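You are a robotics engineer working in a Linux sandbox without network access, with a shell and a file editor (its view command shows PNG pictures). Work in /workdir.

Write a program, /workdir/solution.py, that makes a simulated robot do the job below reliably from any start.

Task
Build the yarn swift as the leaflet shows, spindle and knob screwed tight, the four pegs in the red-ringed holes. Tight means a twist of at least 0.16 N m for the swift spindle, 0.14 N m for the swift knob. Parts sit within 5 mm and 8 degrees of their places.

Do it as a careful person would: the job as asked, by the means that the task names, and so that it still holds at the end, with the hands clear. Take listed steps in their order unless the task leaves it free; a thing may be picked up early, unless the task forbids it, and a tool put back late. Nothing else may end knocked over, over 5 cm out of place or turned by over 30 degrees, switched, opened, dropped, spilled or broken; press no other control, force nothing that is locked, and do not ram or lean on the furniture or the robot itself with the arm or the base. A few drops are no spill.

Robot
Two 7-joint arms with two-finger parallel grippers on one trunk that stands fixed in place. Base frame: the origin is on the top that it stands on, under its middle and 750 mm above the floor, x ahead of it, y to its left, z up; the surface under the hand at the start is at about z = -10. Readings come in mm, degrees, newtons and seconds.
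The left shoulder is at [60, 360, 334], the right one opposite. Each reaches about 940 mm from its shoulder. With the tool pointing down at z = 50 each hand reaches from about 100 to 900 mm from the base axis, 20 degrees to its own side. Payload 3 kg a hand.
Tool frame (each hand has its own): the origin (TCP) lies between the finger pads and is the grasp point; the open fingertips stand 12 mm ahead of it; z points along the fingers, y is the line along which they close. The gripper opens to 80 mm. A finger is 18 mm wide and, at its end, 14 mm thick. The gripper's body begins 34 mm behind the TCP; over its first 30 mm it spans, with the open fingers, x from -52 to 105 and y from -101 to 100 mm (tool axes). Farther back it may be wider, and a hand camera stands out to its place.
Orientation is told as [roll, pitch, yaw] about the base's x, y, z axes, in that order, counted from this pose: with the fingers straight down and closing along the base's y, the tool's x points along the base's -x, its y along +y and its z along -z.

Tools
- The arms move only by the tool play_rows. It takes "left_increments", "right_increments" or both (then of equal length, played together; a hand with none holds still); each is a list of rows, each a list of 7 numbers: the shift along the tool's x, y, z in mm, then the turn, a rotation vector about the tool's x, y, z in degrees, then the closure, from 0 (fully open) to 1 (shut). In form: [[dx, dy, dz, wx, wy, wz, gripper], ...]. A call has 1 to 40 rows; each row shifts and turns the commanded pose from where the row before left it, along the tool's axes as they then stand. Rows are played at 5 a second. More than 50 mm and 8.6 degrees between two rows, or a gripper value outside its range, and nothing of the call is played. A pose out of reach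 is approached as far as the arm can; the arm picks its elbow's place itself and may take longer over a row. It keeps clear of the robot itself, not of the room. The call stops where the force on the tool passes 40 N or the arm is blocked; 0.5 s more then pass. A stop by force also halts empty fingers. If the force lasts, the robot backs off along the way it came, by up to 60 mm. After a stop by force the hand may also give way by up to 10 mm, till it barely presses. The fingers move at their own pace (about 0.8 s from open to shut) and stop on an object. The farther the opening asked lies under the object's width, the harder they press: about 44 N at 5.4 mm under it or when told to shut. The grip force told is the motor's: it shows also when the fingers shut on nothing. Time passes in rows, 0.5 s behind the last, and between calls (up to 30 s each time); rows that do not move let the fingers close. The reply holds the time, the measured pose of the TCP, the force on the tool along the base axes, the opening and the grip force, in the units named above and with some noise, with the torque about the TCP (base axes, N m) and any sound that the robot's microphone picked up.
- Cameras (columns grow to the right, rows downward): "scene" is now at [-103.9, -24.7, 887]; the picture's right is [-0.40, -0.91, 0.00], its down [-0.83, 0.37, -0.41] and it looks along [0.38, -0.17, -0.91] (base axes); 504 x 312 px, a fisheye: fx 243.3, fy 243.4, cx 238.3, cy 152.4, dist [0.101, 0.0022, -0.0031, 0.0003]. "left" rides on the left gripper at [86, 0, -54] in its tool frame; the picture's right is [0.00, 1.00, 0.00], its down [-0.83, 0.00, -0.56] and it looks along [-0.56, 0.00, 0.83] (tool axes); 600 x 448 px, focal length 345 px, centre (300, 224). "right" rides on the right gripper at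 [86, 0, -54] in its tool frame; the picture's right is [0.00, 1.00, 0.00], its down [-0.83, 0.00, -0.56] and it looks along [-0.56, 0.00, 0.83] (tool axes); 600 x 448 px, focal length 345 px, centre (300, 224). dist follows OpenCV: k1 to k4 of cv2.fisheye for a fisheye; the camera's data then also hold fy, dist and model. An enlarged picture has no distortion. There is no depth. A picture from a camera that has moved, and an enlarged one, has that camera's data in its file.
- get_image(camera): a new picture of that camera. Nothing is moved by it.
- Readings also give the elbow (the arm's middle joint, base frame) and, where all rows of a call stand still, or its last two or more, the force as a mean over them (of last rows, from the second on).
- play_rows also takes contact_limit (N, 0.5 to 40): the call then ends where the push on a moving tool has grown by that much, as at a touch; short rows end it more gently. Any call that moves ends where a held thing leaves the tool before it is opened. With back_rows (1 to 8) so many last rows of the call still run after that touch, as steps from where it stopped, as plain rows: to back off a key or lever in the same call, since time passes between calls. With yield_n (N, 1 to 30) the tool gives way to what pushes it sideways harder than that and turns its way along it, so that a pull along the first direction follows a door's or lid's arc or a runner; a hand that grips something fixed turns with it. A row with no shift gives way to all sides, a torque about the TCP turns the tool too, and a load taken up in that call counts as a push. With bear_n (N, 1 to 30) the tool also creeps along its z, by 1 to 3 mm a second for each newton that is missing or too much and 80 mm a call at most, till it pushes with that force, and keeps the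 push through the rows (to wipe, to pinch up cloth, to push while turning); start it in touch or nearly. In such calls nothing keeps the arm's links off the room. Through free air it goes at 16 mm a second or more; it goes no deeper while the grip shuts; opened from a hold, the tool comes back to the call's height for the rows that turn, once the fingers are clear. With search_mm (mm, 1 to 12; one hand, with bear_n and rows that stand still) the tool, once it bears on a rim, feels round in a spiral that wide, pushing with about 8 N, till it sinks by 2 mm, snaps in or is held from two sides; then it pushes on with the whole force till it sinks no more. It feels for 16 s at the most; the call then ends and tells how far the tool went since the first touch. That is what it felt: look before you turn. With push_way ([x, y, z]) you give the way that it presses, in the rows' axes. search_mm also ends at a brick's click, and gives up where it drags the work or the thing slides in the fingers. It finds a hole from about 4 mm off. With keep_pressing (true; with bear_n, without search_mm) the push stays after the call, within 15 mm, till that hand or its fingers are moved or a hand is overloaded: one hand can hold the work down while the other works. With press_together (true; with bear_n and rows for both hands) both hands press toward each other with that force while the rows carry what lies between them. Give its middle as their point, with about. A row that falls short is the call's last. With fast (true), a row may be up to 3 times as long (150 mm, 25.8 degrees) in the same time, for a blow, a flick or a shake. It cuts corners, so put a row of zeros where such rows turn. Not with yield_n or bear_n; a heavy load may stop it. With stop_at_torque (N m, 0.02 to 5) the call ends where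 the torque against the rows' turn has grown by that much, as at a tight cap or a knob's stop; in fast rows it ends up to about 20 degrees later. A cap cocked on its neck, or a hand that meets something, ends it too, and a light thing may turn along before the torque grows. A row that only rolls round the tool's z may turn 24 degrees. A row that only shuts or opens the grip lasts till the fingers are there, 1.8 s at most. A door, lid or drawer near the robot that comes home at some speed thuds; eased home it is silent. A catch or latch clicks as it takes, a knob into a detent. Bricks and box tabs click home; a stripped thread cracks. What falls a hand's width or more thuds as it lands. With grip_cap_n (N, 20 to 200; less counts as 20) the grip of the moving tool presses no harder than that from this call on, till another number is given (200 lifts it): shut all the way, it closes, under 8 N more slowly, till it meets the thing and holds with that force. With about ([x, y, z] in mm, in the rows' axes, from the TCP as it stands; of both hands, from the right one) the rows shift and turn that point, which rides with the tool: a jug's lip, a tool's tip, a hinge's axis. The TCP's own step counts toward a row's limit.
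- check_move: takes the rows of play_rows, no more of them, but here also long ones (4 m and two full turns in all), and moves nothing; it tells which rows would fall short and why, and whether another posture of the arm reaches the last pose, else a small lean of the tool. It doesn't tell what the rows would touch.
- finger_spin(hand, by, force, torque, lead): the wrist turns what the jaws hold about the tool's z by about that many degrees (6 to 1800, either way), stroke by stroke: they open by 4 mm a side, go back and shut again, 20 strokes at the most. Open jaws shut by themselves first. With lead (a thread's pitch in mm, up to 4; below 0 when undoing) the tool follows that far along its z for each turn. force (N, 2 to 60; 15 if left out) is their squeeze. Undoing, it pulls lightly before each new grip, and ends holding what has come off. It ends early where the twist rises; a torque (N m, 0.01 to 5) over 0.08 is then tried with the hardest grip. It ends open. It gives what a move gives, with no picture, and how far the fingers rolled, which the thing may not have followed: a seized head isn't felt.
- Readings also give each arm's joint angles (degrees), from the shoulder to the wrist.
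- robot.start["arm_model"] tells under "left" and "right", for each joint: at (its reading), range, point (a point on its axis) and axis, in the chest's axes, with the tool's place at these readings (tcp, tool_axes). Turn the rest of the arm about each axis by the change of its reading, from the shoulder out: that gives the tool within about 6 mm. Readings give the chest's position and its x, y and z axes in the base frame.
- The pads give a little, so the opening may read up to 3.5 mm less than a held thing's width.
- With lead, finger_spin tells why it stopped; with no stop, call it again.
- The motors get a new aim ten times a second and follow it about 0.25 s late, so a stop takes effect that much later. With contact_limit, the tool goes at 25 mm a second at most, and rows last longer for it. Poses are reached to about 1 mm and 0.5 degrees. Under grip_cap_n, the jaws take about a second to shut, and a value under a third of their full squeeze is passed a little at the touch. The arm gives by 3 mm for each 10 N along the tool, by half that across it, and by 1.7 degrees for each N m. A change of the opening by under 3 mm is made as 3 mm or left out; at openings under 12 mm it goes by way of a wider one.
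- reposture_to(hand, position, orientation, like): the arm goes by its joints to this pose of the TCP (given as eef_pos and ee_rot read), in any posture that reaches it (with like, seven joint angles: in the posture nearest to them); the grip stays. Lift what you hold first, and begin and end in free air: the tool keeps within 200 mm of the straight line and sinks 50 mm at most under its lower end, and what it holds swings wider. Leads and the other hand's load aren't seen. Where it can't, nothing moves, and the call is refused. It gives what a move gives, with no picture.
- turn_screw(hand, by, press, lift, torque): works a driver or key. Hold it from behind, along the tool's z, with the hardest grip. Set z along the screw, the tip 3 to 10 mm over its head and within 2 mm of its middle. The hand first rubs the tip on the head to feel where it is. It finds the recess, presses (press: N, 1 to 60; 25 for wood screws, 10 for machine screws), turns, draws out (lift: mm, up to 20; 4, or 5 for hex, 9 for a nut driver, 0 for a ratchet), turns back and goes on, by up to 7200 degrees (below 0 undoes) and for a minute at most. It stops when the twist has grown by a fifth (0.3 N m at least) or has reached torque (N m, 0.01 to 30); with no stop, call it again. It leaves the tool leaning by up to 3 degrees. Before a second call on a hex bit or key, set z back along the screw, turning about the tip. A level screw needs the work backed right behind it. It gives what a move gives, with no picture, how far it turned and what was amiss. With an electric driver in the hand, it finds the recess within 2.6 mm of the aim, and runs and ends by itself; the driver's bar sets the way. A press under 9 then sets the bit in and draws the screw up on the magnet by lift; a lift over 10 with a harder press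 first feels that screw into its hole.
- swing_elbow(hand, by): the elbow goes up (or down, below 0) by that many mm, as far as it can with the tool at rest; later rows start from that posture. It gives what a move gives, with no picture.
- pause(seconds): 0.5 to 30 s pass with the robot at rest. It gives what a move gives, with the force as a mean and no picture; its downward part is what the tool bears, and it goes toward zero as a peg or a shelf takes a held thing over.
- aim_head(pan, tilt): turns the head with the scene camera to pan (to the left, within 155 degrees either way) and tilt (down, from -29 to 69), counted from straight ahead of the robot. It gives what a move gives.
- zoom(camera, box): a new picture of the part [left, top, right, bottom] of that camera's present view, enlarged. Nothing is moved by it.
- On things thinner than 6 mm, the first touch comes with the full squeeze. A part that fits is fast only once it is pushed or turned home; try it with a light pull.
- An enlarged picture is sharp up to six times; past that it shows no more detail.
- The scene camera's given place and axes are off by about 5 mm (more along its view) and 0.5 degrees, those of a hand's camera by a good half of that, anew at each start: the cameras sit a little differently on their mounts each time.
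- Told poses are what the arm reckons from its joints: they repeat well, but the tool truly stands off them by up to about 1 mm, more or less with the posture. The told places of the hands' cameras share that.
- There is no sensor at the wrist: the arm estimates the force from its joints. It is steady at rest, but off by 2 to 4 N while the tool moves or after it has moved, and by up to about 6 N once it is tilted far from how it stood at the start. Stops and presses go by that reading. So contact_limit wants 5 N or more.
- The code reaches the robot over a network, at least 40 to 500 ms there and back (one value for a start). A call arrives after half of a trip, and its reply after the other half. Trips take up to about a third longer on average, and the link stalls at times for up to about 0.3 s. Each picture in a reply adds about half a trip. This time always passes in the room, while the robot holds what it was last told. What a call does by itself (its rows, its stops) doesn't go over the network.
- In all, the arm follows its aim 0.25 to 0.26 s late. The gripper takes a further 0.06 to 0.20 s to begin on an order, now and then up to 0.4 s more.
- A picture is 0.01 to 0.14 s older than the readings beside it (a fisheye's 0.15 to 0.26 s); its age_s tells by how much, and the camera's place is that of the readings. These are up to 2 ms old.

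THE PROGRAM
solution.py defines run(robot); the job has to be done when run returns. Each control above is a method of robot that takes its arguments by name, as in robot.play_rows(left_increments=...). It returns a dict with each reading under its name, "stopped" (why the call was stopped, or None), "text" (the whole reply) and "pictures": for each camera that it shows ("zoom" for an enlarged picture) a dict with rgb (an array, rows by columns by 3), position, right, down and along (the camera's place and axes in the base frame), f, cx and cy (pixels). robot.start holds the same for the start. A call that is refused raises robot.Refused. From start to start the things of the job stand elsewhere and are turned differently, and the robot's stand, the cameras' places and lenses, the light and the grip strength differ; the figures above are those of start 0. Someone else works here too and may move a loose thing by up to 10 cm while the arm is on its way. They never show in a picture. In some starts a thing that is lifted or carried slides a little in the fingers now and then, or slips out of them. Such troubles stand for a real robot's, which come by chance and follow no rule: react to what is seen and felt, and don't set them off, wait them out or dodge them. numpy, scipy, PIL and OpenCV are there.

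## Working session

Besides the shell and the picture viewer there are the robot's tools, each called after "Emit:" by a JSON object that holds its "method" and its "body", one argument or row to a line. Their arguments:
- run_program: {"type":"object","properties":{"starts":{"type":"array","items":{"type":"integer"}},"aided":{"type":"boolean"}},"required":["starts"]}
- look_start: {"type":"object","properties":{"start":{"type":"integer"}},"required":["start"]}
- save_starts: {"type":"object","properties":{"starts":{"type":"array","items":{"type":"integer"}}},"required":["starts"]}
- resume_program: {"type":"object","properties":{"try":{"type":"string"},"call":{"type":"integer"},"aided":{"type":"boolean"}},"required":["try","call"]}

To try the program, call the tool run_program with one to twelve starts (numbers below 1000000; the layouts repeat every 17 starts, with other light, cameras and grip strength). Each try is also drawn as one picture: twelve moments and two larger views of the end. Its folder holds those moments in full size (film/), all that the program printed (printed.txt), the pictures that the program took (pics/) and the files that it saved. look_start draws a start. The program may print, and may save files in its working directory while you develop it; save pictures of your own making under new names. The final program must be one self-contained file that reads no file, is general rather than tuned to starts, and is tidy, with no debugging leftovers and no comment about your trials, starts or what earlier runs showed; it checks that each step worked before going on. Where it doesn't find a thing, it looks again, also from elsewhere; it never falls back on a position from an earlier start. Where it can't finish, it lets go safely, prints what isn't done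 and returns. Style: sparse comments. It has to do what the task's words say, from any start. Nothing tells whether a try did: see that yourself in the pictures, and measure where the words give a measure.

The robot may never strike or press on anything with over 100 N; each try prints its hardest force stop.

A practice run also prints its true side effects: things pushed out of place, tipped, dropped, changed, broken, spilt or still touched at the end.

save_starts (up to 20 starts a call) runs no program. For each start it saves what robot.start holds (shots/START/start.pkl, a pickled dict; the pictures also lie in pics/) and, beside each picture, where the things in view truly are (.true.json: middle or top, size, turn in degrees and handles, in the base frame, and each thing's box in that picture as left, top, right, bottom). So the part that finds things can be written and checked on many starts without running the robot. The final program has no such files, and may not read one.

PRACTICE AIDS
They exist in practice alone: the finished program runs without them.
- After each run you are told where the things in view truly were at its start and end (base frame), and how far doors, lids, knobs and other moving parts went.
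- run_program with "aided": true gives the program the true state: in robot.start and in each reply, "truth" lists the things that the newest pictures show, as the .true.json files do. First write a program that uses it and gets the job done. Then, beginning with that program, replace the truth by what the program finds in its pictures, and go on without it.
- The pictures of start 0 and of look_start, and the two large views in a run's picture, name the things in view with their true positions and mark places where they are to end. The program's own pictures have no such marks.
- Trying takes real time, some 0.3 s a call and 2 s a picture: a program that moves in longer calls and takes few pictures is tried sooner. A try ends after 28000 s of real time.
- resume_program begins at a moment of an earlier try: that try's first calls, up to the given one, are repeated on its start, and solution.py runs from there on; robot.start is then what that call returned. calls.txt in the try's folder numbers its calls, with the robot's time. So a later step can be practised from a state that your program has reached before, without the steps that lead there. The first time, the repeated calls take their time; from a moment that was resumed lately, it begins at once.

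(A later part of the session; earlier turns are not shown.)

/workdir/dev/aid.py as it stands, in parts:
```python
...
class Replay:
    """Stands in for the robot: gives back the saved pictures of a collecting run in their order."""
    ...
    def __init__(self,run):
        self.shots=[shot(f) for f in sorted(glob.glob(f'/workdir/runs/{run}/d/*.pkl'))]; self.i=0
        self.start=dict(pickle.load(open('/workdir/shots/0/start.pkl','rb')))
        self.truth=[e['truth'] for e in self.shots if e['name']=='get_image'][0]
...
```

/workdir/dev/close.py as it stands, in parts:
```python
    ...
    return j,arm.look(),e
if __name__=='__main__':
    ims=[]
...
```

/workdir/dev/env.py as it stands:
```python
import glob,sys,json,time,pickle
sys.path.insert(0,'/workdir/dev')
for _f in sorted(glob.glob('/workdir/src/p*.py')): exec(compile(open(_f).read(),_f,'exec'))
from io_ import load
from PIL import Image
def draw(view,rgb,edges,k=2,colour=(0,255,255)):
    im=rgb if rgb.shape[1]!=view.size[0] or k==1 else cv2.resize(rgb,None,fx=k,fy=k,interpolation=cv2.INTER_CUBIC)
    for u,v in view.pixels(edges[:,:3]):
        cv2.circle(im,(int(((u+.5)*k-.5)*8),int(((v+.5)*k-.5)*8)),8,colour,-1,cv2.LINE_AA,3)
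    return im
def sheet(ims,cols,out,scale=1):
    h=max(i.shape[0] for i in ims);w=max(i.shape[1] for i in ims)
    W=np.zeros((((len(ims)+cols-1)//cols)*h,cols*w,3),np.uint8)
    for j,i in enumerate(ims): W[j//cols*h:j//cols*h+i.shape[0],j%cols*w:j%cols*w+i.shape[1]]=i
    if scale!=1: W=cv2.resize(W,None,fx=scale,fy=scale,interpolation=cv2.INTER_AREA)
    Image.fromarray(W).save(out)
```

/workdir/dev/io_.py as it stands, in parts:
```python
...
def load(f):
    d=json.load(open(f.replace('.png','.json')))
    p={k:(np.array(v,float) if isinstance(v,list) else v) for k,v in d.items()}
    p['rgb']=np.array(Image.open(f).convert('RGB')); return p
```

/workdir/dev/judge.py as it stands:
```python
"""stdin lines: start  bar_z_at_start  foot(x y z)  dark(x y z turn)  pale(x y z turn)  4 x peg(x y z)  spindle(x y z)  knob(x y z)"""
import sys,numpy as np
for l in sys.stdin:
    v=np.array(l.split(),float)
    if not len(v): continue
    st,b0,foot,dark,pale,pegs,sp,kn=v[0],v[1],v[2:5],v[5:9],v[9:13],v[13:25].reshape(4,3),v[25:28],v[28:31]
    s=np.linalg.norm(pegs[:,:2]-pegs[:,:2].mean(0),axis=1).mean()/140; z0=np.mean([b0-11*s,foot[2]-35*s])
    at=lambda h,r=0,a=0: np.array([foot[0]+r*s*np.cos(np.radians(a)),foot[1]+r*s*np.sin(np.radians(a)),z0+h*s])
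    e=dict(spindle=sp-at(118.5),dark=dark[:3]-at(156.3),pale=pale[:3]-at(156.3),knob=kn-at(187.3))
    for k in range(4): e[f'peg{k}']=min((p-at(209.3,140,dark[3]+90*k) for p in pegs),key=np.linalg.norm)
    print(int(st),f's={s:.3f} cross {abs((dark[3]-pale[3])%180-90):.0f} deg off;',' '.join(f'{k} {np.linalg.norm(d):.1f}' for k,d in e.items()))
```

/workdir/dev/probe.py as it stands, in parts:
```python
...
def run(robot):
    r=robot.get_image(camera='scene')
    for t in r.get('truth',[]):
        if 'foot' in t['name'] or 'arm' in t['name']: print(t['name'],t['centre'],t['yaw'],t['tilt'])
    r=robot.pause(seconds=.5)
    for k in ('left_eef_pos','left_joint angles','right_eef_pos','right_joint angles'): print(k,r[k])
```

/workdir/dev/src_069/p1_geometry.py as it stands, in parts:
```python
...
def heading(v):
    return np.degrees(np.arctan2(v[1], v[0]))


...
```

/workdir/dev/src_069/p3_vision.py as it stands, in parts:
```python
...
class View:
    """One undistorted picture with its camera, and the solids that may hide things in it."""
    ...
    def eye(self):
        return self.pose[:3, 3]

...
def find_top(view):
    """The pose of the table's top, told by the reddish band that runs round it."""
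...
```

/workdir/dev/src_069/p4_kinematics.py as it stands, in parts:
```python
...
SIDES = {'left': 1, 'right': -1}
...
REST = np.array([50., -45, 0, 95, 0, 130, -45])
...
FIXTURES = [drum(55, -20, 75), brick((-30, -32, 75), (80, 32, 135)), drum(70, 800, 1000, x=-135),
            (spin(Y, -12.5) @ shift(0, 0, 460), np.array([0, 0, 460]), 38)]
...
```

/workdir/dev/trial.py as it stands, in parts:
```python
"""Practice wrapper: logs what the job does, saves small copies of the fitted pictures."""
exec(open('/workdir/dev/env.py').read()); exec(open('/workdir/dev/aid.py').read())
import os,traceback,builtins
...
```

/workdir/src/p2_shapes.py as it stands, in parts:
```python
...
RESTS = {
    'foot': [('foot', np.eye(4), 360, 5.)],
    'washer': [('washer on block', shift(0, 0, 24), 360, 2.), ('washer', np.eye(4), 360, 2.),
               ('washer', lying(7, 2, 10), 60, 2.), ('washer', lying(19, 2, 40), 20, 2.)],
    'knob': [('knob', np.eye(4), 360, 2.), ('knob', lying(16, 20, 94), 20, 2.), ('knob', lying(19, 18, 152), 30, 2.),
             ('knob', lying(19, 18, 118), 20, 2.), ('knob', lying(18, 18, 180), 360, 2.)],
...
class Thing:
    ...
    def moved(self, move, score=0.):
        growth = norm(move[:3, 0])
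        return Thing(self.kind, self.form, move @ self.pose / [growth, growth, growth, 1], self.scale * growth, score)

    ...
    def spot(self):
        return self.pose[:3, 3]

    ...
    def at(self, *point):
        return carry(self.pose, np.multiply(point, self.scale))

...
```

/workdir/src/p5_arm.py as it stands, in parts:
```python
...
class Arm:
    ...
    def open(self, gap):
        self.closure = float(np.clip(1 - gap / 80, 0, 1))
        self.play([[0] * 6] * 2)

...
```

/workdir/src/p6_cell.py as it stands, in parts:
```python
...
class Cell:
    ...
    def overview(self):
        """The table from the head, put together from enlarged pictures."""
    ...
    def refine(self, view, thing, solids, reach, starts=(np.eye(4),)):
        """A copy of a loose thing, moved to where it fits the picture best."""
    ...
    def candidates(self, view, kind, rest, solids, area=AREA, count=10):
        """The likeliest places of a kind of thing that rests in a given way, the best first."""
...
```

Emit:
{"method": "run_program", "body": {
  "starts": [263,264,265,266,267,279]
}}

```text
start 263: the program ran to its end; ended at 948 s after 610 calls; force stops 0; side effects: none; picture: runs/081_start263/film.png
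truly, at the start (base frame, mm): limestone swift foot middle [325.0, 18.0, 35.0], turned -12.0 degrees; brass washer middle [365.0, -145.0, 26.0], turned -87.0 degrees; dark swift arm middle [374.0, 189.0, 10.0], turned -7.0 degrees; pale swift arm middle [494.0, 312.0, 10.0], turned 10.0 degrees; skein peg middle [267.0, -263.0, 63.0], turned -101.0 degrees; skein peg middle [257.0, -313.0, 63.0], turned -101.0 degrees; skein peg middle [248.0, -363.0, 63.0], turned -101.0 degrees; skein peg middle [238.0, -413.0, 63.0], turned -101.0 degrees; swift spindle middle [424.0, -255.0, 18.0], turned -167.0 degrees; swift knob middle [86.0, -188.0, 18.0], turned 7.0 degrees; leaflet middle [624.0, -361.0, 136.0], turned -90.0 degrees; peg block middle [253.0, -338.0, 10.0], turned -101.0 degrees; washer block middle [365.0, -145.0, 16.0], turned -87.0 degrees
truly, at the end (base frame, mm): limestone swift foot middle [323.0, 18.0, 35.0], turned -12.0 degrees; dark swift arm middle [323.0, 19.0, 158.0], turned -104.0 degrees; pale swift arm middle [323.0, 19.0, 158.0], turned -14.0 degrees; skein peg middle [356.0, 156.0, 211.0], turned -116.0 degrees; skein peg middle [187.0, 53.0, 212.0], turned 5.0 degrees; skein peg middle [288.0, -118.0, 212.0], turned 31.0 degrees; skein peg middle [458.0, -15.0, 212.0], turned 3.0 degrees; swift spindle middle [323.0, 18.0, 119.0], turned 73.0 degrees; swift knob middle [323.0, 18.0, 189.0], turned 103.0 degrees
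Trying again: the spindle has moved.
The spindle is tight: it withstands 0.29 N m.
The knob is tight: it withstands 0.39 N m.
The swift is built.

start 264: the program ran to its end; ended at 1800 s after 1030 calls; force stops 0; side effects: none; picture: runs/081_start264/film.png
truly, at the start (base frame, mm): limestone swift foot middle [505.0, 81.0, 25.0], turned 179.0 degrees; brass washer middle [394.0, -140.0, 16.0], turned -83.0 degrees; dark swift arm middle [530.0, 217.0, 1.0], turned -1.0 degrees; pale swift arm middle [444.0, 388.0, 1.0], turned 20.0 degrees; skein peg middle [172.0, -148.0, 52.0], turned -91.0 degrees; skein peg middle [170.0, -197.0, 52.0], turned -91.0 degrees; skein peg middle [169.0, -246.0, 52.0], turned -91.0 degrees; skein peg middle [168.0, -295.0, 52.0], turned -91.0 degrees; swift spindle middle [245.0, -28.0, 8.0], turned 0.0 degrees; swift knob middle [231.0, 125.0, 8.0], turned 145.0 degrees; leaflet middle [629.0, -290.0, 132.0], turned -87.0 degrees; washer block middle [394.0, -140.0, 6.0], turned -83.0 degrees; peg block middle [170.0, -222.0, 1.0], turned -91.0 degrees
truly, at the end (base frame, mm): limestone swift foot middle [505.0, 81.0, 25.0], turned 179.0 degrees; dark swift arm middle [504.0, 80.0, 144.0], turned -16.0 degrees; pale swift arm middle [504.0, 80.0, 144.0], turned -106.0 degrees; skein peg middle [373.0, 118.0, 197.0], turned -136.0 degrees; skein peg middle [469.0, -50.0, 197.0], turned 162.0 degrees; skein peg middle [636.0, 44.0, 197.0], turned -18.0 degrees; skein peg middle [540.0, 212.0, 196.0], turned -135.0 degrees; swift spindle middle [505.0, 81.0, 107.0], turned 103.0 degrees; swift knob middle [505.0, 81.0, 175.0], turned 98.0 degrees
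Trying again: the foot is not where it was seen.
Trying again: the foot is not where it was seen.
Trying again: the foot is not where it was seen.
Trying again: the foot is not where it was seen.
Trying again: the foot is not where it was seen.
Trying again: the foot is not where it was seen.
Trying again: the foot is not where it was seen.
Trying again: the foot is not where it was seen.
Trying again: the foot is not where it was seen.
Trying again: the foot is not where it was seen.
The spindle is tight: it withstands 0.29 N m.
The knob is tight: it withstands 0.26 N m.
The swift is built.

start 265: the program ran to its end; ended at 1030 s after 631 calls; force stops 0; side effects: none; picture: runs/081_start265/film.png
truly, at the start (base frame, mm): limestone swift foot middle [225.0, 212.0, 27.0], turned -93.0 degrees; brass washer middle [485.0, -2.0, 18.0], turned -95.0 degrees; dark swift arm middle [416.0, 453.0, 3.0], turned -8.0 degrees; pale swift arm middle [446.0, 313.0, 3.0], turned -6.0 degrees; skein peg middle [169.0, -24.0, 55.0], turned -95.0 degrees; skein peg middle [165.0, -74.0, 55.0], turned -95.0 degrees; skein peg middle [161.0, -125.0, 55.0], turned -95.0 degrees; skein peg middle [156.0, -175.0, 55.0], turned -95.0 degrees; swift spindle middle [441.0, 158.0, 10.0], turned 68.0 degrees; swift knob middle [337.0, -8.0, 10.0], turned -145.0 degrees; washer block middle [485.0, -2.0, 8.0], turned -95.0 degrees; leaflet middle [635.0, -274.0, 116.0], turned -108.0 degrees
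truly, at the end (base frame, mm): limestone swift foot middle [225.0, 212.0, 27.0], turned -93.0 degrees; dark swift arm middle [224.0, 213.0, 150.0], turned -89.0 degrees; pale swift arm middle [224.0, 212.0, 150.0], turned -179.0 degrees; skein peg middle [85.0, 211.0, 204.0], turned -125.0 degrees; skein peg middle [222.0, 352.0, 204.0], turned -154.0 degrees; skein peg middle [226.0, 72.0, 204.0], turned -94.0 degrees; skein peg middle [366.0, 214.0, 203.0], turned 58.0 degrees; swift spindle middle [225.0, 212.0, 112.0], turned 61.0 degrees; swift knob middle [225.0, 212.0, 181.0], turned -111.0 degrees
The spindle is tight: it withstands 0.21 N m.
The knob is tight: it withstands 0.25 N m.
Trying again: the right hand did not get through.
Trying again: the right hand did not get through.
The swift is built.

start 266: the program ran to its end; ended at 1085 s after 654 calls; force stops 0; side effects: none; picture: runs/081_start266/film.png
truly, at the start (base frame, mm): limestone swift foot middle [168.0, 168.0, 33.0], turned 80.0 degrees; brass washer middle [340.0, 24.0, 24.0], turned -97.0 degrees; dark swift arm middle [334.0, 345.0, 9.0], turned 0.0 degrees; pale swift arm middle [320.0, 482.0, 9.0], turned 177.0 degrees; skein peg middle [203.0, 0.0, 61.0], turned -84.0 degrees; skein peg middle [208.0, -50.0, 61.0], turned -84.0 degrees; skein peg middle [213.0, -100.0, 61.0], turned -84.0 degrees; skein peg middle [218.0, -151.0, 61.0], turned -84.0 degrees; swift spindle middle [427.0, 103.0, 16.0], turned -100.0 degrees; swift knob middle [108.0, -147.0, 16.0], turned -131.0 degrees; leaflet middle [655.0, -86.0, 141.0], turned -91.0 degrees; washer block middle [340.0, 24.0, 14.0], turned -97.0 degrees; peg block middle [211.0, -75.0, 8.0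], turned -84.0 degrees
truly, at the end (base frame, mm): limestone swift foot middle [168.0, 168.0, 33.0], turned 80.0 degrees; dark swift arm middle [167.0, 169.0, 155.0], turned 63.0 degrees; pale swift arm middle [168.0, 168.0, 155.0], turned 153.0 degrees; skein peg middle [231.0, 291.0, 209.0], turned -82.0 degrees; skein peg middle [44.0, 233.0, 208.0], turned 158.0 degrees; skein peg middle [292.0, 104.0, 208.0], turned -52.0 degrees; skein peg middle [104.0, 44.0, 208.0], turned 158.0 degrees; swift spindle middle [168.0, 168.0, 117.0], turned 144.0 degrees; swift knob middle [168.0, 168.0, 186.0], turned -20.0 degrees
Trying again: the spindle has moved.
The spindle is tight: it withstands 0.22 N m.
The knob is tight: it withstands 0.29 N m.
Trying again: the swift is not where it was.
The swift is built.

start 267: the program ran to its end; ended at 1017 s after 611 calls; force stops 0; side effects: none; picture: runs/081_start267/film.png
truly, at the start (base frame, mm): limestone swift foot middle [311.0, 92.0, 28.0], turned -90.0 degrees; brass washer middle [360.0, -97.0, 18.0], turned -81.0 degrees; dark swift arm middle [322.0, 238.0, 3.0], turned -6.0 degrees; pale swift arm middle [544.0, 365.0, 3.0], turned 4.0 degrees; skein peg middle [239.0, -98.0, 56.0], turned -122.0 degrees; skein peg middle [211.0, -141.0, 56.0], turned -122.0 degrees; skein peg middle [184.0, -184.0, 56.0], turned -122.0 degrees; skein peg middle [156.0, -228.0, 56.0], turned -122.0 degrees; swift spindle middle [464.0, -186.0, 10.0], turned 93.0 degrees; swift knob middle [539.0, 61.0, 10.0], turned -107.0 degrees; leaflet middle [740.0, -190.0, 118.0], turned -91.0 degrees; washer block middle [360.0, -97.0, 8.0], turned -81.0 degrees
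truly, at the end (base frame, mm): limestone swift foot middle [311.0, 92.0, 28.0], turned -90.0 degrees; dark swift arm middle [310.0, 92.0, 152.0], turned -46.0 degrees; pale swift arm middle [311.0, 92.0, 152.0], turned -136.0 degrees; skein peg middle [212.0, 194.0, 206.0], turned -77.0 degrees; skein peg middle [412.0, 192.0, 206.0], turned -79.0 degrees; skein peg middle [210.0, -7.0, 206.0], turned -108.0 degrees; skein peg middle [410.0, -8.0, 206.0], turned -109.0 degrees; swift spindle middle [311.0, 92.0, 113.0], turned -14.0 degrees; swift knob middle [311.0, 92.0, 184.0], turned -18.0 degrees
The spindle is tight: it withstands 0.34 N m.
The knob is tight: it withstands 0.25 N m.
The swift is built.

start 279: the program ran to its end; ended at 1001 s after 599 calls; force stops 0; side effects: none; picture: runs/081_start279/film.png
truly, at the start (base frame, mm): limestone swift foot middle [171.0, 53.0, 30.0], turned 6.0 degrees; brass washer middle [440.0, 65.0, 21.0], turned -124.0 degrees; dark swift arm middle [420.0, 254.0, 5.0], turned -4.0 degrees; pale swift arm middle [405.0, 406.0, 5.0], turned 22.0 degrees; skein peg middle [214.0, -151.0, 60.0], turned -96.0 degrees; skein peg middle [208.0, -204.0, 60.0], turned -96.0 degrees; skein peg middle [202.0, -256.0, 60.0], turned -96.0 degrees; skein peg middle [196.0, -308.0, 60.0], turned -96.0 degrees; swift spindle middle [440.0, -122.0, 12.0], turned -88.0 degrees; swift knob middle [442.0, -262.0, 12.0], turned -101.0 degrees; washer block middle [440.0, 65.0, 10.0], turned -124.0 degrees; leaflet middle [626.0, -53.0, 120.0], turned -81.0 degrees; peg block middle [205.0, -230.0, 4.0], turned -96.0 degrees
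truly, at the end (base frame, mm): limestone swift foot middle [171.0, 53.0, 30.0], turned 6.0 degrees; brass washer middle [171.0, 54.0, 144.0], turned 25.0 degrees; dark swift arm middle [171.0, 53.0, 158.0], turned -14.0 degrees; pale swift arm middle [171.0, 53.0, 158.0], turned -104.0 degrees; skein peg middle [30.0, 88.0, 214.0], turned -20.0 degrees; skein peg middle [136.0, -89.0, 214.0], turned -22.0 degrees; skein peg middle [312.0, 16.0, 214.0], turned 163.0 degrees; skein peg middle [206.0, 196.0, 214.0], turned -142.0 degrees; swift spindle middle [171.0, 53.0, 118.0], turned 135.0 degrees; swift knob middle [171.0, 53.0, 190.0], turned 172.0 degrees
The spindle is tight: it withstands 0.22 N m.
The knob is tight: it withstands 0.26 N m.
The swift is built.
```

```bash
cd /workdir; python dev/judge.py <<'E'
263 10 323 18 35 323 19 158 -104 323 19 158 -14 356 156 211 187 53 212 288 -118 212 458 -15 212 323 18 119 323 18 189
264 1 505 81 25 504 80 144 -16 504 80 144 -106 373 118 197 469 -50 197 636 44 197 540 212 196 505 81 107 505 81 175
265 3 225 212 27 224 213 150 -89 224 212 150 -179 85 211 204 222 352 204 226 72 204 366 214 203 225 212 112 225 212 181
266 9 168 168 33 167 169 155 63 168 168 155 153 231 291 209 44 233 208 292 104 208 104 44 208 168 168 117 168 168 186
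267 3 311 92 28 310 92 152 -46 311 92 152 -136 212 194 206 412 192 206 210 -7 206 410 -8 206 311 92 113 311 92 184
279 5 171 53 30 171 53 158 -14 171 53 158 -104 30 88 214 136 -89 214 312 16 214 206 196 214 171 53 118 171 53 190
E
cut -c1-150 runs/081_start264/calls.txt | head -70; ls runs/081_start264/pics | head -60; cat dev/pz.py
```

```text
263 s=1.003 cross 0 deg off; spindle 0.7 dark 2.1 pale 2.1 knob 1.7 peg0 2.8 peg1 3.1 peg2 2.6 peg3 2.8
264 s=0.973 cross 0 deg off; spindle 1.1 dark 2.0 pale 2.0 knob 2.2 peg0 2.9 peg1 3.1 peg2 3.1 peg3 3.2
265 s=1.002 cross 0 deg off; spindle 1.3 dark 2.0 pale 1.8 knob 1.4 peg0 2.8 peg1 1.6 peg2 2.4 peg3 2.8
266 s=0.995 cross 0 deg off; spindle 1.0 dark 2.0 pale 1.3 knob 1.5 peg0 2.9 peg1 2.4 peg2 1.8 peg3 1.8
267 s=1.011 cross 0 deg off; spindle 0.9 dark 1.9 pale 1.7 knob 2.3 peg0 2.9 peg1 2.8 peg2 2.2 peg3 2.3
279 s=1.044 cross 0 deg off; spindle 0.8 dark 1.4 pale 1.4 knob 1.0 peg0 2.7 peg1 2.4 peg2 2.2 peg3 2.1
1 1.5 s play_rows
2 3.1 s play_rows
3 5.1 s reposture_to
4 7.0 s reposture_to
5 8.0 s play_rows
6 9.9 s reposture_to
7 11.7 s reposture_to
8 12.8 s play_rows
9 14.3 s aim_head
10 14.7 s get_image
11 15.2 s zoom
12 15.7 s zoom
13 16.1 s zoom
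14 16.6 s zoom
15 17.1 s zoom
16 17.6 s zoom
17 18.1 s zoom
18 27.8 s play_rows
19 30.4 s reposture_to
20 33.1 s reposture_to
21 34.1 s play_rows
22 34.4 s zoom
23 35.7 s play_rows
24 36.7 s play_rows
25 37.0 s zoom
26 39.8 s play_rows
27 40.9 s play_rows
28 41.2 s zoom
29 43.2 s play_rows
30 50.2 s play_rows
31 51.3 s play_rows
32 51.6 s zoom
33 54.4 s play_rows
34 55.4 s play_rows
35 55.8 s zoom
36 56.3 s zoom
37 60.2 s play_rows
38 62.1 s reposture_to
39 63.8 s reposture_to
40 65.8 s reposture_to
41 66.8 s play_rows
42 69.5 s reposture_to
43 72.1 s reposture_to
44 73.1 s play_rows
45 73.4 s zoom
46 76.3 s reposture_to
47 78.9 s reposture_to
48 80.0 s play_rows
49 81.5 s aim_head
50 81.8 s get_image
51 82.3 s zoom
52 82.8 s zoom
53 83.3 s zoom
54 83.8 s zoom
55 84.3 s zoom
56 84.8 s zoom
57 85.3 s zoom
58 94.0 s play_rows
59 96.6 s reposture_to
60 99.2 s reposture_to
61 100.2 s play_rows
62 100.6 s zoom
63 101.8 s play_rows
64 102.9 s play_rows
65 103.2 s zoom
66 106.0 s play_rows
67 107.0 s play_rows
68 107.3 s zoom
69 109.3 s play_rows
70 116.3 s play_rows
000_left.json
000_left.png
000_right.json
000_right.png
000_scene.json
000_scene.png
012_scene.json
012_scene.png
013_zoom.json
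013_zoom.png
014_zoom.json
014_zoom.png
015_zoom.json
015_zoom.png
016_zoom.json
016_zoom.png
017_zoom.json
017_zoom.png
018_zoom.json
018_zoom.png
019_zoom.json
019_zoom.png
026_zoom.json
026_zoom.png
029_zoom.json
029_zoom.png
033_zoom.json
033_zoom.png
038_zoom.json
038_zoom.png
042_zoom.json
042_zoom.png
043_zoom.json
043_zoom.png
054_zoom.json
054_zoom.png
061_scene.json
061_scene.png
062_zoom.json
062_zoom.png
063_zoom.json
063_zoom.png
064_zoom.json
064_zoom.png
065_zoom.json
065_zoom.png
066_zoom.json
066_zoom.png
067_zoom.json
067_zoom.png
068_zoom.json
068_zoom.png
075_zoom.json
075_zoom.png
078_zoom.json
078_zoom.png
082_zoom.json
082_zoom.png
087_zoom.json
087_zoom.png
"""python dev/pz.py RUN first last cols scale -> /tmp/s.png : the program's zoom pictures by call number"""
import sys,glob,cv2,numpy as np
run,a,b,cols,k=sys.argv[1],int(sys.argv[2]),int(sys.argv[3]),int(sys.argv[4]),float(sys.argv[5])
d=glob.glob(f'/workdir/runs/{run}*')[0]
calls=[int(l.split()[0]) for l in open(d+'/calls.txt') if l.split()[-1]=='zoom']
fs=sorted(glob.glob(d+'/pics/*_zoom.png'),key=lambda f:int(f.split('/')[-1].split('_')[0]))
print(len(calls),len(fs)); ims=[]
for c,f in zip(calls[::-1],fs[::-1]):
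    if a<=c<=b:
        im=cv2.resize(cv2.imread(f),(int(600*k),int(448*k)),interpolation=cv2.INTER_AREA); cv2.putText(im,str(c),(4,16),0,.6,(0,255,255),2); ims.insert(0,im)
while len(ims)%cols: ims.append(ims[0]*0)
cv2.imwrite('/tmp/s.png',np.vstack([np.hstack(ims[i:i+cols]) for i in range(0,len(ims),cols)]))
```

View /workdir/runs/081_start264/film.png

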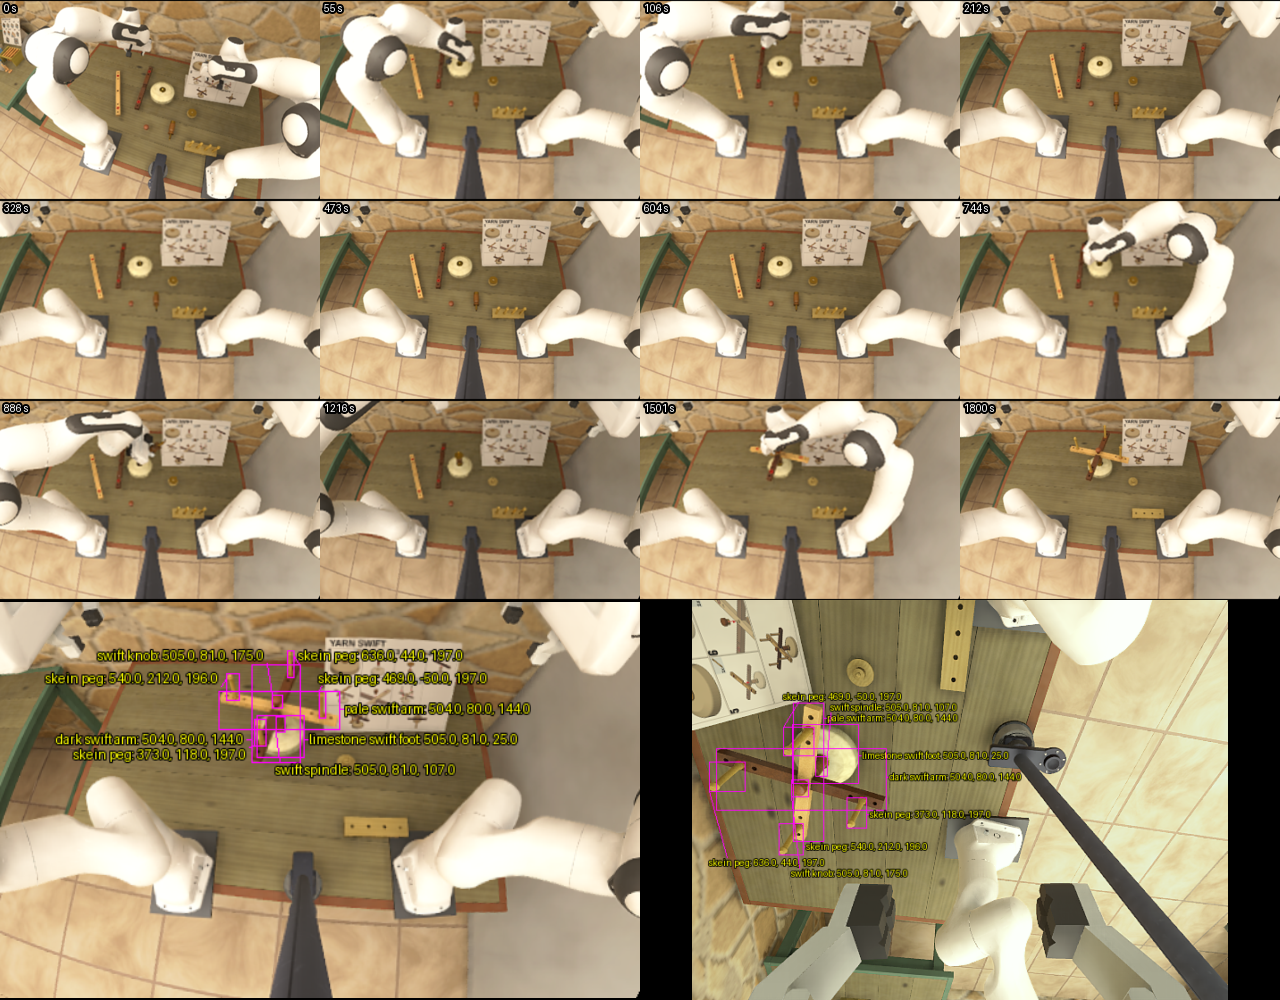

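```bash
cd /workdir; cat runs/081_start264/pics/054_zoom.json; echo; cat dev/io_.py; python dev/pz.py 081_start264 22 45 3 .7
```

```text
{"position": [415.3, 133.4, 347.1], "right": [0.6834, 0.7301, -0.001], "down": [0.6038, -0.5644, 0.5629], "along": [0.4104, -0.3852, -0.8265], "f": 624.7, "cx": 297.3, "cy": 406.0, "age_s": 0.033}
import json,numpy as np
from PIL import Image
def load(f):
    d=json.load(open(f.replace('.png','.json')))
    p={k:(np.array(v,float) if isinstance(v,list) else v) for k,v in d.items()}
    p['rgb']=np.array(Image.open(f).convert('RGB')); return p
273 273
```

View /tmp/s.png

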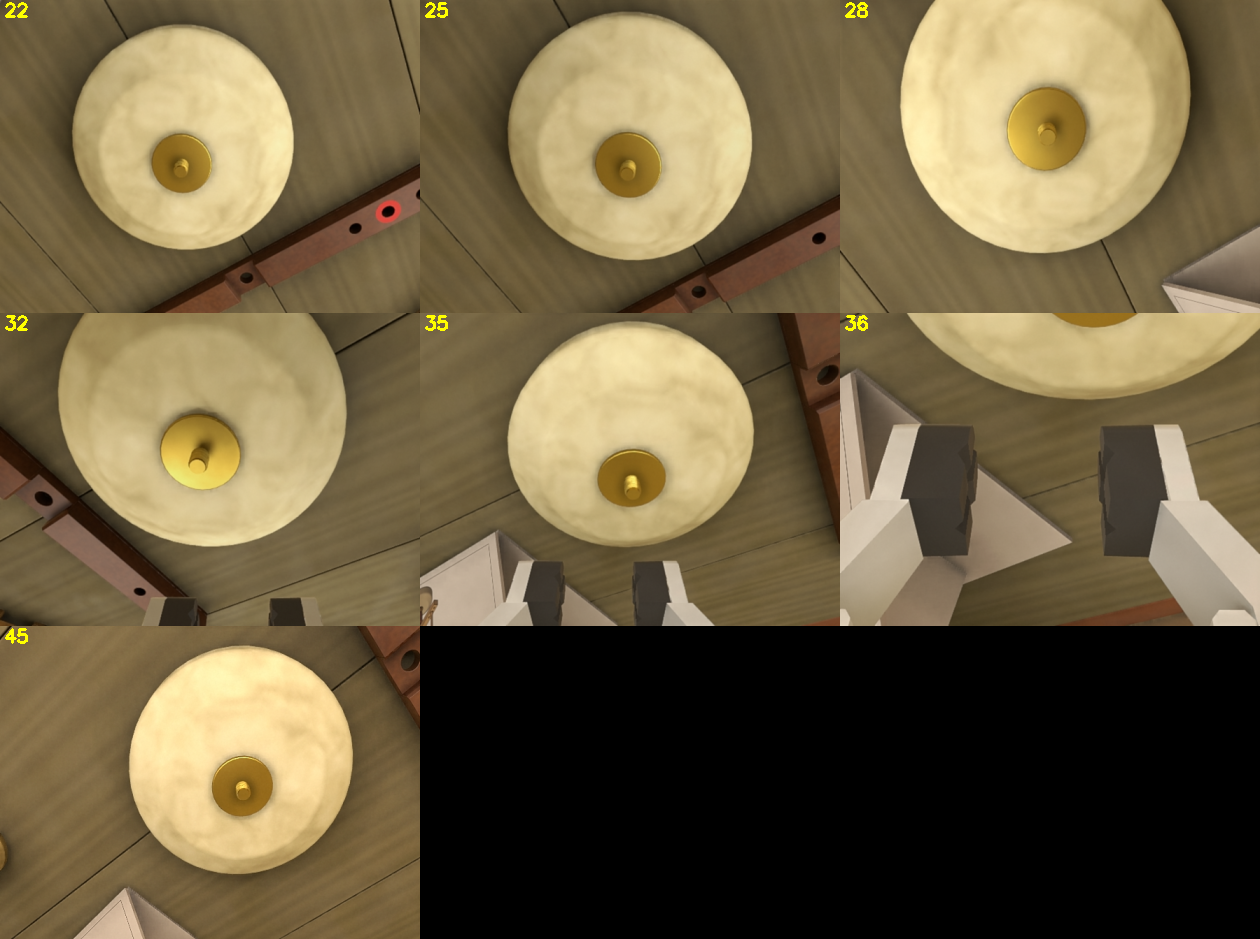

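```bash
cd /workdir; cat > dev/foot.py <<'E'
"""Replays the first look of each hand at the foot from the saved pictures of whole runs."""
exec(open('/workdir/dev/env.py').read()); exec(open('/workdir/dev/aid.py').read())
np.set_printoptions(precision=1,suppress=True,linewidth=200)
def first(d):
    num=lambda f:int(f.split('/')[-1].split('_')[0])
    sc=sorted(glob.glob(d+'/pics/*_scene.png'),key=num)[1]; zs=sorted(glob.glob(d+'/pics/*_zoom.png'),key=num)
    R=Replay.__new__(Replay); R.shots=[dict(pic=load(f),readings=None) for f in [sc]+zs[:7]]; R.i=0
    R.start=dict(pickle.load(open('/workdir/shots/0/start.pkl','rb')))
    c=Cell(R); c.park=lambda:None
    for n in SIDES: c.readings[n+'_joint angles']=REST
    v=c.overview(); c.top=find_top(v)
    return c,v,c.candidates(v,'foot',RESTS['foot'][0],FIXTURES)[0],[load(zs[7]),load(zs[13])]
def one(d):
    try:
        c,v,foot,pics=first(d)
    except Exception as e: return d[-12:]+' '+repr(e)
    out='%s %.2f %s %.3f'%(d[-12:],foot.score,foot.spot,foot.scale)
    for p in pics:
        w=View(p); f=c.refine(w,foot,[],24); g=c.refine(w,f,[],12)
        h=(c.candidates(w,'foot',RESTS['foot'][0],[],foot.spot[:2]+[[-60],[60]],3) or [foot.moved(np.eye(4))])[0]
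        out+=' | %.2f again %.2f search %.2f off %.0f s %.3f'%(f.score,g.score,h.score,norm(h.spot-foot.spot),h.scale)
    return out
if __name__=='__main__':
    from multiprocessing import Pool
    ds=[d for a in sys.argv[1:] for d in sorted(glob.glob(f'/workdir/runs/{a}*'))]
    with Pool() as P:
        for r in P.imap(one,ds): print(r,flush=True)
E
nproc; OMP_NUM_THREADS=1 timeout 560 python dev/foot.py 081 078 077 069 070 071
```

```text
2
081_start263 0.88 [313.4  18.8  -5. ] 1.001 | 0.83 again 0.83 search 0.82 off 13 s 1.037 | 0.86 again 0.86 search 0.84 off 9 s 1.035
081_start264 0.87 [478.1  75.6  -5. ] 0.958 | 0.87 again 0.87 search 0.87 off 26 s 0.966 | 0.10 again 0.87 search 0.87 off 28 s 0.965
081_start265 0.77 [230.3 212.2  -5. ] 1.015 | 0.76 again 0.78 search 0.74 off 4 s 1.016 | 0.85 again 0.86 search 0.81 off 7 s 1.006
081_start266 0.79 [178.4 171.2  -5. ] 1.002 | 0.85 again 0.85 search 0.79 off 12 s 1.018 | 0.82 again 0.84 search 0.80 off 11 s 1.007
081_start267 0.86 [308.5  84.2  -5. ] 1.008 | 0.85 again 0.85 search 0.83 off 11 s 1.016 | 0.85 again 0.86 search 0.80 off 10 s 1.026
081_start279 0.70 [162.   48.4  -5. ] 1.057 | 0.81 again 0.81 search 0.80 off 14 s 1.068 | 0.85 again 0.85 search 0.82 off 11 s 1.034
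078_start257 0.84 [353.7  27.   -5. ] 0.987 | 0.82 again 0.83 search 0.80 off 9 s 0.995 | 0.87 again 0.88 search 0.87 off 7 s 1.003
078_start258 0.85 [350.1 131.9  -5. ] 0.929 | 0.84 again 0.85 search 0.83 off 9 s 0.950 | 0.86 again 0.86 search 0.85 off 12 s 0.945
078_start259 0.79 [200.1 155.1  -5. ] 1.085 | 0.79 again 0.80 search 0.76 off 10 s 1.090 | 0.84 again 0.84 search 0.80 off 4 s 1.082
078_start260 0.85 [377.9 259.4  -5. ] 1.021 | 0.83 again 0.83 search 0.83 off 14 s 1.019 | 0.86 again 0.86 search 0.81 off 7 s 1.025
078_start261 0.77 [ 254.  -225.8   -5. ] 0.995 | 0.87 again 0.87 search 0.85 off 5 s 1.009 | 0.83 again 0.83 search 0.80 off 4 s 0.995
078_start262 0.74 [166.   39.3  -5. ] 1.047 | 0.84 again 0.83 search 0.84 off 14 s 1.061 | 0.83 again 0.84 search 0.79 off 15 s 1.050
077_start251 0.81 [375.6 177.5  -5. ] 0.924 | 0.87 again 0.87 search 0.84 off 15 s 0.936 | 0.86 again 0.86 search 0.85 off 19 s 0.941
077_start252 0.80 [419.1 -56.3  -5. ] 1.027 | 0.84 again 0.85 search 0.80 off 10 s 1.040 | 0.84 again 0.84 search 0.81 off 15 s 1.039
077_start253 0.82 [361.7 244.5  -5. ] 1.039 | 0.73 again 0.74 search 0.69 off 8 s 1.068 | 0.86 again 0.87 search 0.83 off 7 s 1.049
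077_start254 0.81 [352.5 136.6  -5. ] 0.981 | 0.83 again 0.83 search 0.79 off 0 s 0.983 | 0.84 again 0.84 search 0.80 off 4 s 1.009
077_start255 0.83 [272.9  -3.3  -5. ] 1.042 | 0.77 again 0.79 search 0.74 off 11 s 1.061 | 0.83 again 0.84 search 0.79 off 8 s 1.045
077_start256 0.83 [405.3 266.4  -5. ] 0.922 | 0.84 again 0.84 search 0.81 off 5 s 0.935 | 0.87 again 0.87 search 0.87 off 9 s 0.920
069_start233 0.80 [315.5  95.4  -5. ] 1.017 | 0.85 again 0.86 search 0.81 off 4 s 1.022 | 0.85 again 0.86 search 0.81 off 10 s 1.013
069_start234 0.77 [388. 165.  -5.] 0.921 | 0.83 again 0.84 search 0.79 off 4 s 0.932 | 0.85 again 0.85 search 0.84 off 0 s 0.936
069_start235 0.83 [401.9 -63.2  -5. ] 1.010 | 0.87 again 0.87 search 0.82 off 7 s 1.047 | 0.82 again 0.83 search 0.81 off 9 s 1.026
069_start236 0.77 [364.9 240.1  -5. ] 1.031 | 0.79 again 0.79 search 0.75 off 12 s 1.040 | 0.85 again 0.84 search 0.79 off 7 s 1.040
069_start237 0.81 [354.7 134.4  -5. ] 0.999 | 0.87 again 0.87 search 0.83 off 4 s 1.009 | 0.85 again 0.85 search 0.83 off 5 s 1.006
069_start249 0.73 [161.7 169.   -5. ] 0.997 | 0.76 again 0.77 search 0.74 off 6 s 1.030 | 0.78 again 0.81 search 0.77 off 7 s 1.004
070_start238 0.68 [265.8   4.1  -5. ] 1.045 | 0.84 again 0.84 search 0.81 off 19 s 1.047 | 0.81 again 0.83 search 0.81 off 15 s 1.054
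070_start239 0.82 [399.  282.1  -5. ] 0.924 | 0.87 again 0.87 search 0.82 off 18 s 0.928 | 0.86 again 0.86 search 0.86 off 22 s 0.920
070_start240 0.84 [349.8  25.4  -5. ] 0.977 | 0.85 again 0.85 search 0.85 off 17 s 0.981 | 0.85 again 0.86 search 0.84 off 16 s 1.016
070_start241 0.82 [350. 130.  -5.] 0.924 | 0.86 again 0.86 search 0.86 off 12 s 0.948 | 0.88 again 0.88 search 0.88 off 10 s 0.935
070_start242 0.76 [210.2 167.4  -5. ] 1.079 | 0.84 again 0.85 search 0.79 off 11 s 1.074 | 0.83 again 0.84 search 0.78 off 12 s 1.087
070_start243 0.81 [385.4 253.7  -5. ] 1.027 | 0.80 again 0.81 search 0.79 off 15 s 1.045 | 0.81 again 0.81 search 0.77 off 9 s 1.018
071_start244 0.77 [ 259.6 -214.5   -5. ] 0.995 | 0.86 again 0.86 search 0.82 off 5 s 0.987 | 0.80 again 0.80 search 0.80 off 11 s 0.996
071_start245 0.76 [172.2  54.8  -5. ] 1.057 | 0.82 again 0.83 search 0.78 off 3 s 1.048 | 0.86 again 0.86 search 0.82 off 5 s 1.028
071_start246 0.82 [331.9  17.2  -5. ] 1.005 | 0.80 again 0.81 search 0.76 off 8 s 1.031 | 0.85 again 0.85 search 0.81 off 8 s 1.035
071_start247 0.83 [495.3  83.2  -5. ] 0.966 | 0.84 again 0.84 search 0.81 off 8 s 0.969 | 0.86 again 0.86 search 0.86 off 6 s 0.972
071_start248 0.74 [228.  214.5  -5. ] 0.999 | 0.51 again 0.71 search 0.67 off 6 s 0.998 | 0.85 again 0.85 search 0.82 off 3 s 0.995
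071_start250 0.68 [312.2  97.6  -5. ] 1.021 | 0.87 again 0.87 search 0.84 off 7 s 1.009 | 0.85 again 0.85 search 0.80 off 7 s 1.005
```

```bash
cd /workdir; cat > /tmp/t2.py <<'E'
__name__='x'
exec(open('/workdir/dev/foot.py').read())
T={263:((325,18),(624,-361,136,-90)),264:((505,81),(629,-290,132,-87)),265:((225,212),(635,-274,116,-108)),266:((168,168),(655,-86,141,-91)),267:((311,92),(740,-190,118,-91)),279:((171,53),(626,-53,120,-81))}
for s,(f,l) in T.items():
    c,v,foot,pics=first(f'/workdir/runs/081_start{s}')
    L=c.candidates(v,'leaflet',RESTS['leaflet'][0],FIXTURES)[0]
    print(s,'foot error',foot.spot[:2]-f,'leaflet error',L.at(0,100,134)-l[:3],'%.2f s %.2f'%(L.score,L.scale),'turn %.0f'%(heading(L.pose[:3,0])-l[3]))
E
OMP_NUM_THREADS=1 python /tmp/t2.py; cat src/p4* | sed -n 1,75p
```

```text
263 foot error [-11.6   0.8] leaflet error [-9.5  3.8 -6.8] 0.92 s 1.01 turn -0
264 foot error [-26.9  -5.4] leaflet error [-24.9   1.9  -0.2] 0.82 s 1.03 turn -1
265 foot error [5.3 0.2] leaflet error [19.1 -1.1  6. ] 0.86 s 0.94 turn -0
266 foot error [10.4  3.2] leaflet error [14.9  2.  -1.3] 0.79 s 1.07 turn 0
267 foot error [-2.5 -7.8] leaflet error [ -6.9 -10.2   1.5] 0.76 s 0.93 turn -1
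279 foot error [-9.  -4.6] leaflet error [-1.8 -4.6  2.1] 0.84 s 0.95 turn -0

# ---------------------------------------------------------------- the robot's body

SIDES = {'left': 1, 'right': -1}
LOWEST = np.array([-164, -99, -164, 6, -164, -33, -209.])
HIGHEST = np.array([164, 99, 164, 174, 164, 179, 119.])
STROKE = {1: (100., -190.), -1: (-190., 100.)}
REST = np.array([50., -45, 0, 95, 0, 130, -45])
UPPER_ARM, ELBOW, FOREARM, WRIST, HAND = 316., 82.5, 384., 88., 207.
FIXTURES = [drum(55, -20, 75), brick((-30, -32, 75), (80, 32, 135)), drum(70, 800, 1000, x=-135),
            (spin(Y, -12.5) @ shift(0, 0, 460), np.array([0, 0, 460]), 38)]
for _y in (-360, 360):
    FIXTURES += [brick((-100, _y - 95, -20), (150, _y + 95, 5)), drum(64, 0, 390, 60, _y),
                 brick((-25, _y - 5, 0), (60, _y + 5, 130), 70)]
# What each arm's own control keeps it out of: the two bases and the mast.
KEEP_OUT = {side: [brick((-25, 360 * side, 0), (60, 360 * side, 160), 102), drum(107.5, 0, 165, 60, -360 * side),
                   brick((-25, -360 * side, 0), (60, -360 * side, 160), 102),
                   (spin(Y, -12.5) @ shift(0, 0, 620), np.array([0, 0, 300]), 62)] for side in (1, -1)}
# A ball is a middle, a radius and the room wanted round it.
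HAND_BALLS = np.array(
    [(0, y, z, 21, 25) for y in range(-81, 82, 27) for z in (-55, -78)]
    + [(-34, 0, -66, 21, 25), (48, 0, -66, 22, 25), (87, 0, -58, 27, 25)]
    + [(0, y, -125, 30, 25) for y in (-55, 55)] + [(0, 0, z, 48, 30) for z in (-130, -175, -225)], float)
LINK_BALLS = 10
ROLLING_BALLS = np.array([(87 * np.cos(a), 87 * np.sin(a), -62, 29, 35) for a in np.radians(range(0, 360, 24))])


def finger_balls(gap):
    return np.array([(0, side * (gap / 2 + out), z, r, 10) for side in (-1, 1)
                     for out, z, r in ((7, 4, 8.5), (9, -10, 10.5), (13, -25, 13))])


def finger_solids(gap):
    return [brick((-x, side * (gap / 2 + out) - out, low), (x, side * (gap / 2 + out) + out, high))
            for side in (-1, 1) for x, out, low, high in ((9.5, 7.7, -6, 12.7), (10, 10, -18, -6), (11, 14, -45, -18))]


def pad_edges(gap):
    """The edges of the dark finger pads that the hand's camera sees, in the tool's frame."""
    lines = [((8.8, 2, 9.6), (8.8, 8, 9.6)), ((8.8, 9.36, -4), (8.8, 9.36, 8)), ((8.8, 2, -5.46), (8.8, 6, -5.46)),
             ((7, 8.17, -5.46), (-7, 8.17, -5.46)), ((-8.7, 1.5, -5.46), (-8.7, 6.5, -5.46))]
    return np.vstack([stroke(*(np.add(line, (0, gap / 2, 0)) * (1, side, 1)), .6)
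                      for line in lines for side in (-1, 1)])


def place_balls(T, balls):
    middles = carry(T, balls[:, :3])
    return np.concatenate([middles, np.broadcast_to(balls[:, 3:], middles.shape[:-1] + (2,))], -1)


def ball_solids(balls):
    return [drum(r, z - .8 * r, z + .8 * r, x, y) for x, y, z, r, _ in balls]


def ball_distance(balls, others):
    """Room between each ball's middle and the nearest of the other balls."""
    return (norm(balls[..., :, None, :3] - others[..., None, :, :3], axis=-1) - others[..., None, :, 3]).min(-1)


def outward(point):
    """The level direction away from the nearer shoulder."""
    return unit(np.array([point[0] - 60, point[1] - np.copysign(360, point[1]), 0]))


def turned(v, axis, angle):
    a = np.radians(angle)[:, None]
    return v * np.cos(a) + np.cross(axis, v) * np.sin(a) + axis * dot(axis, v)[:, None] * (1 - np.cos(a))


def signed_angle(a, b, axis):
    return np.degrees(np.arctan2(dot(np.cross(a, b), axis), dot(a, b)))


class Linkage:
    """Kinematics of one arm, for many postures at once."""
```

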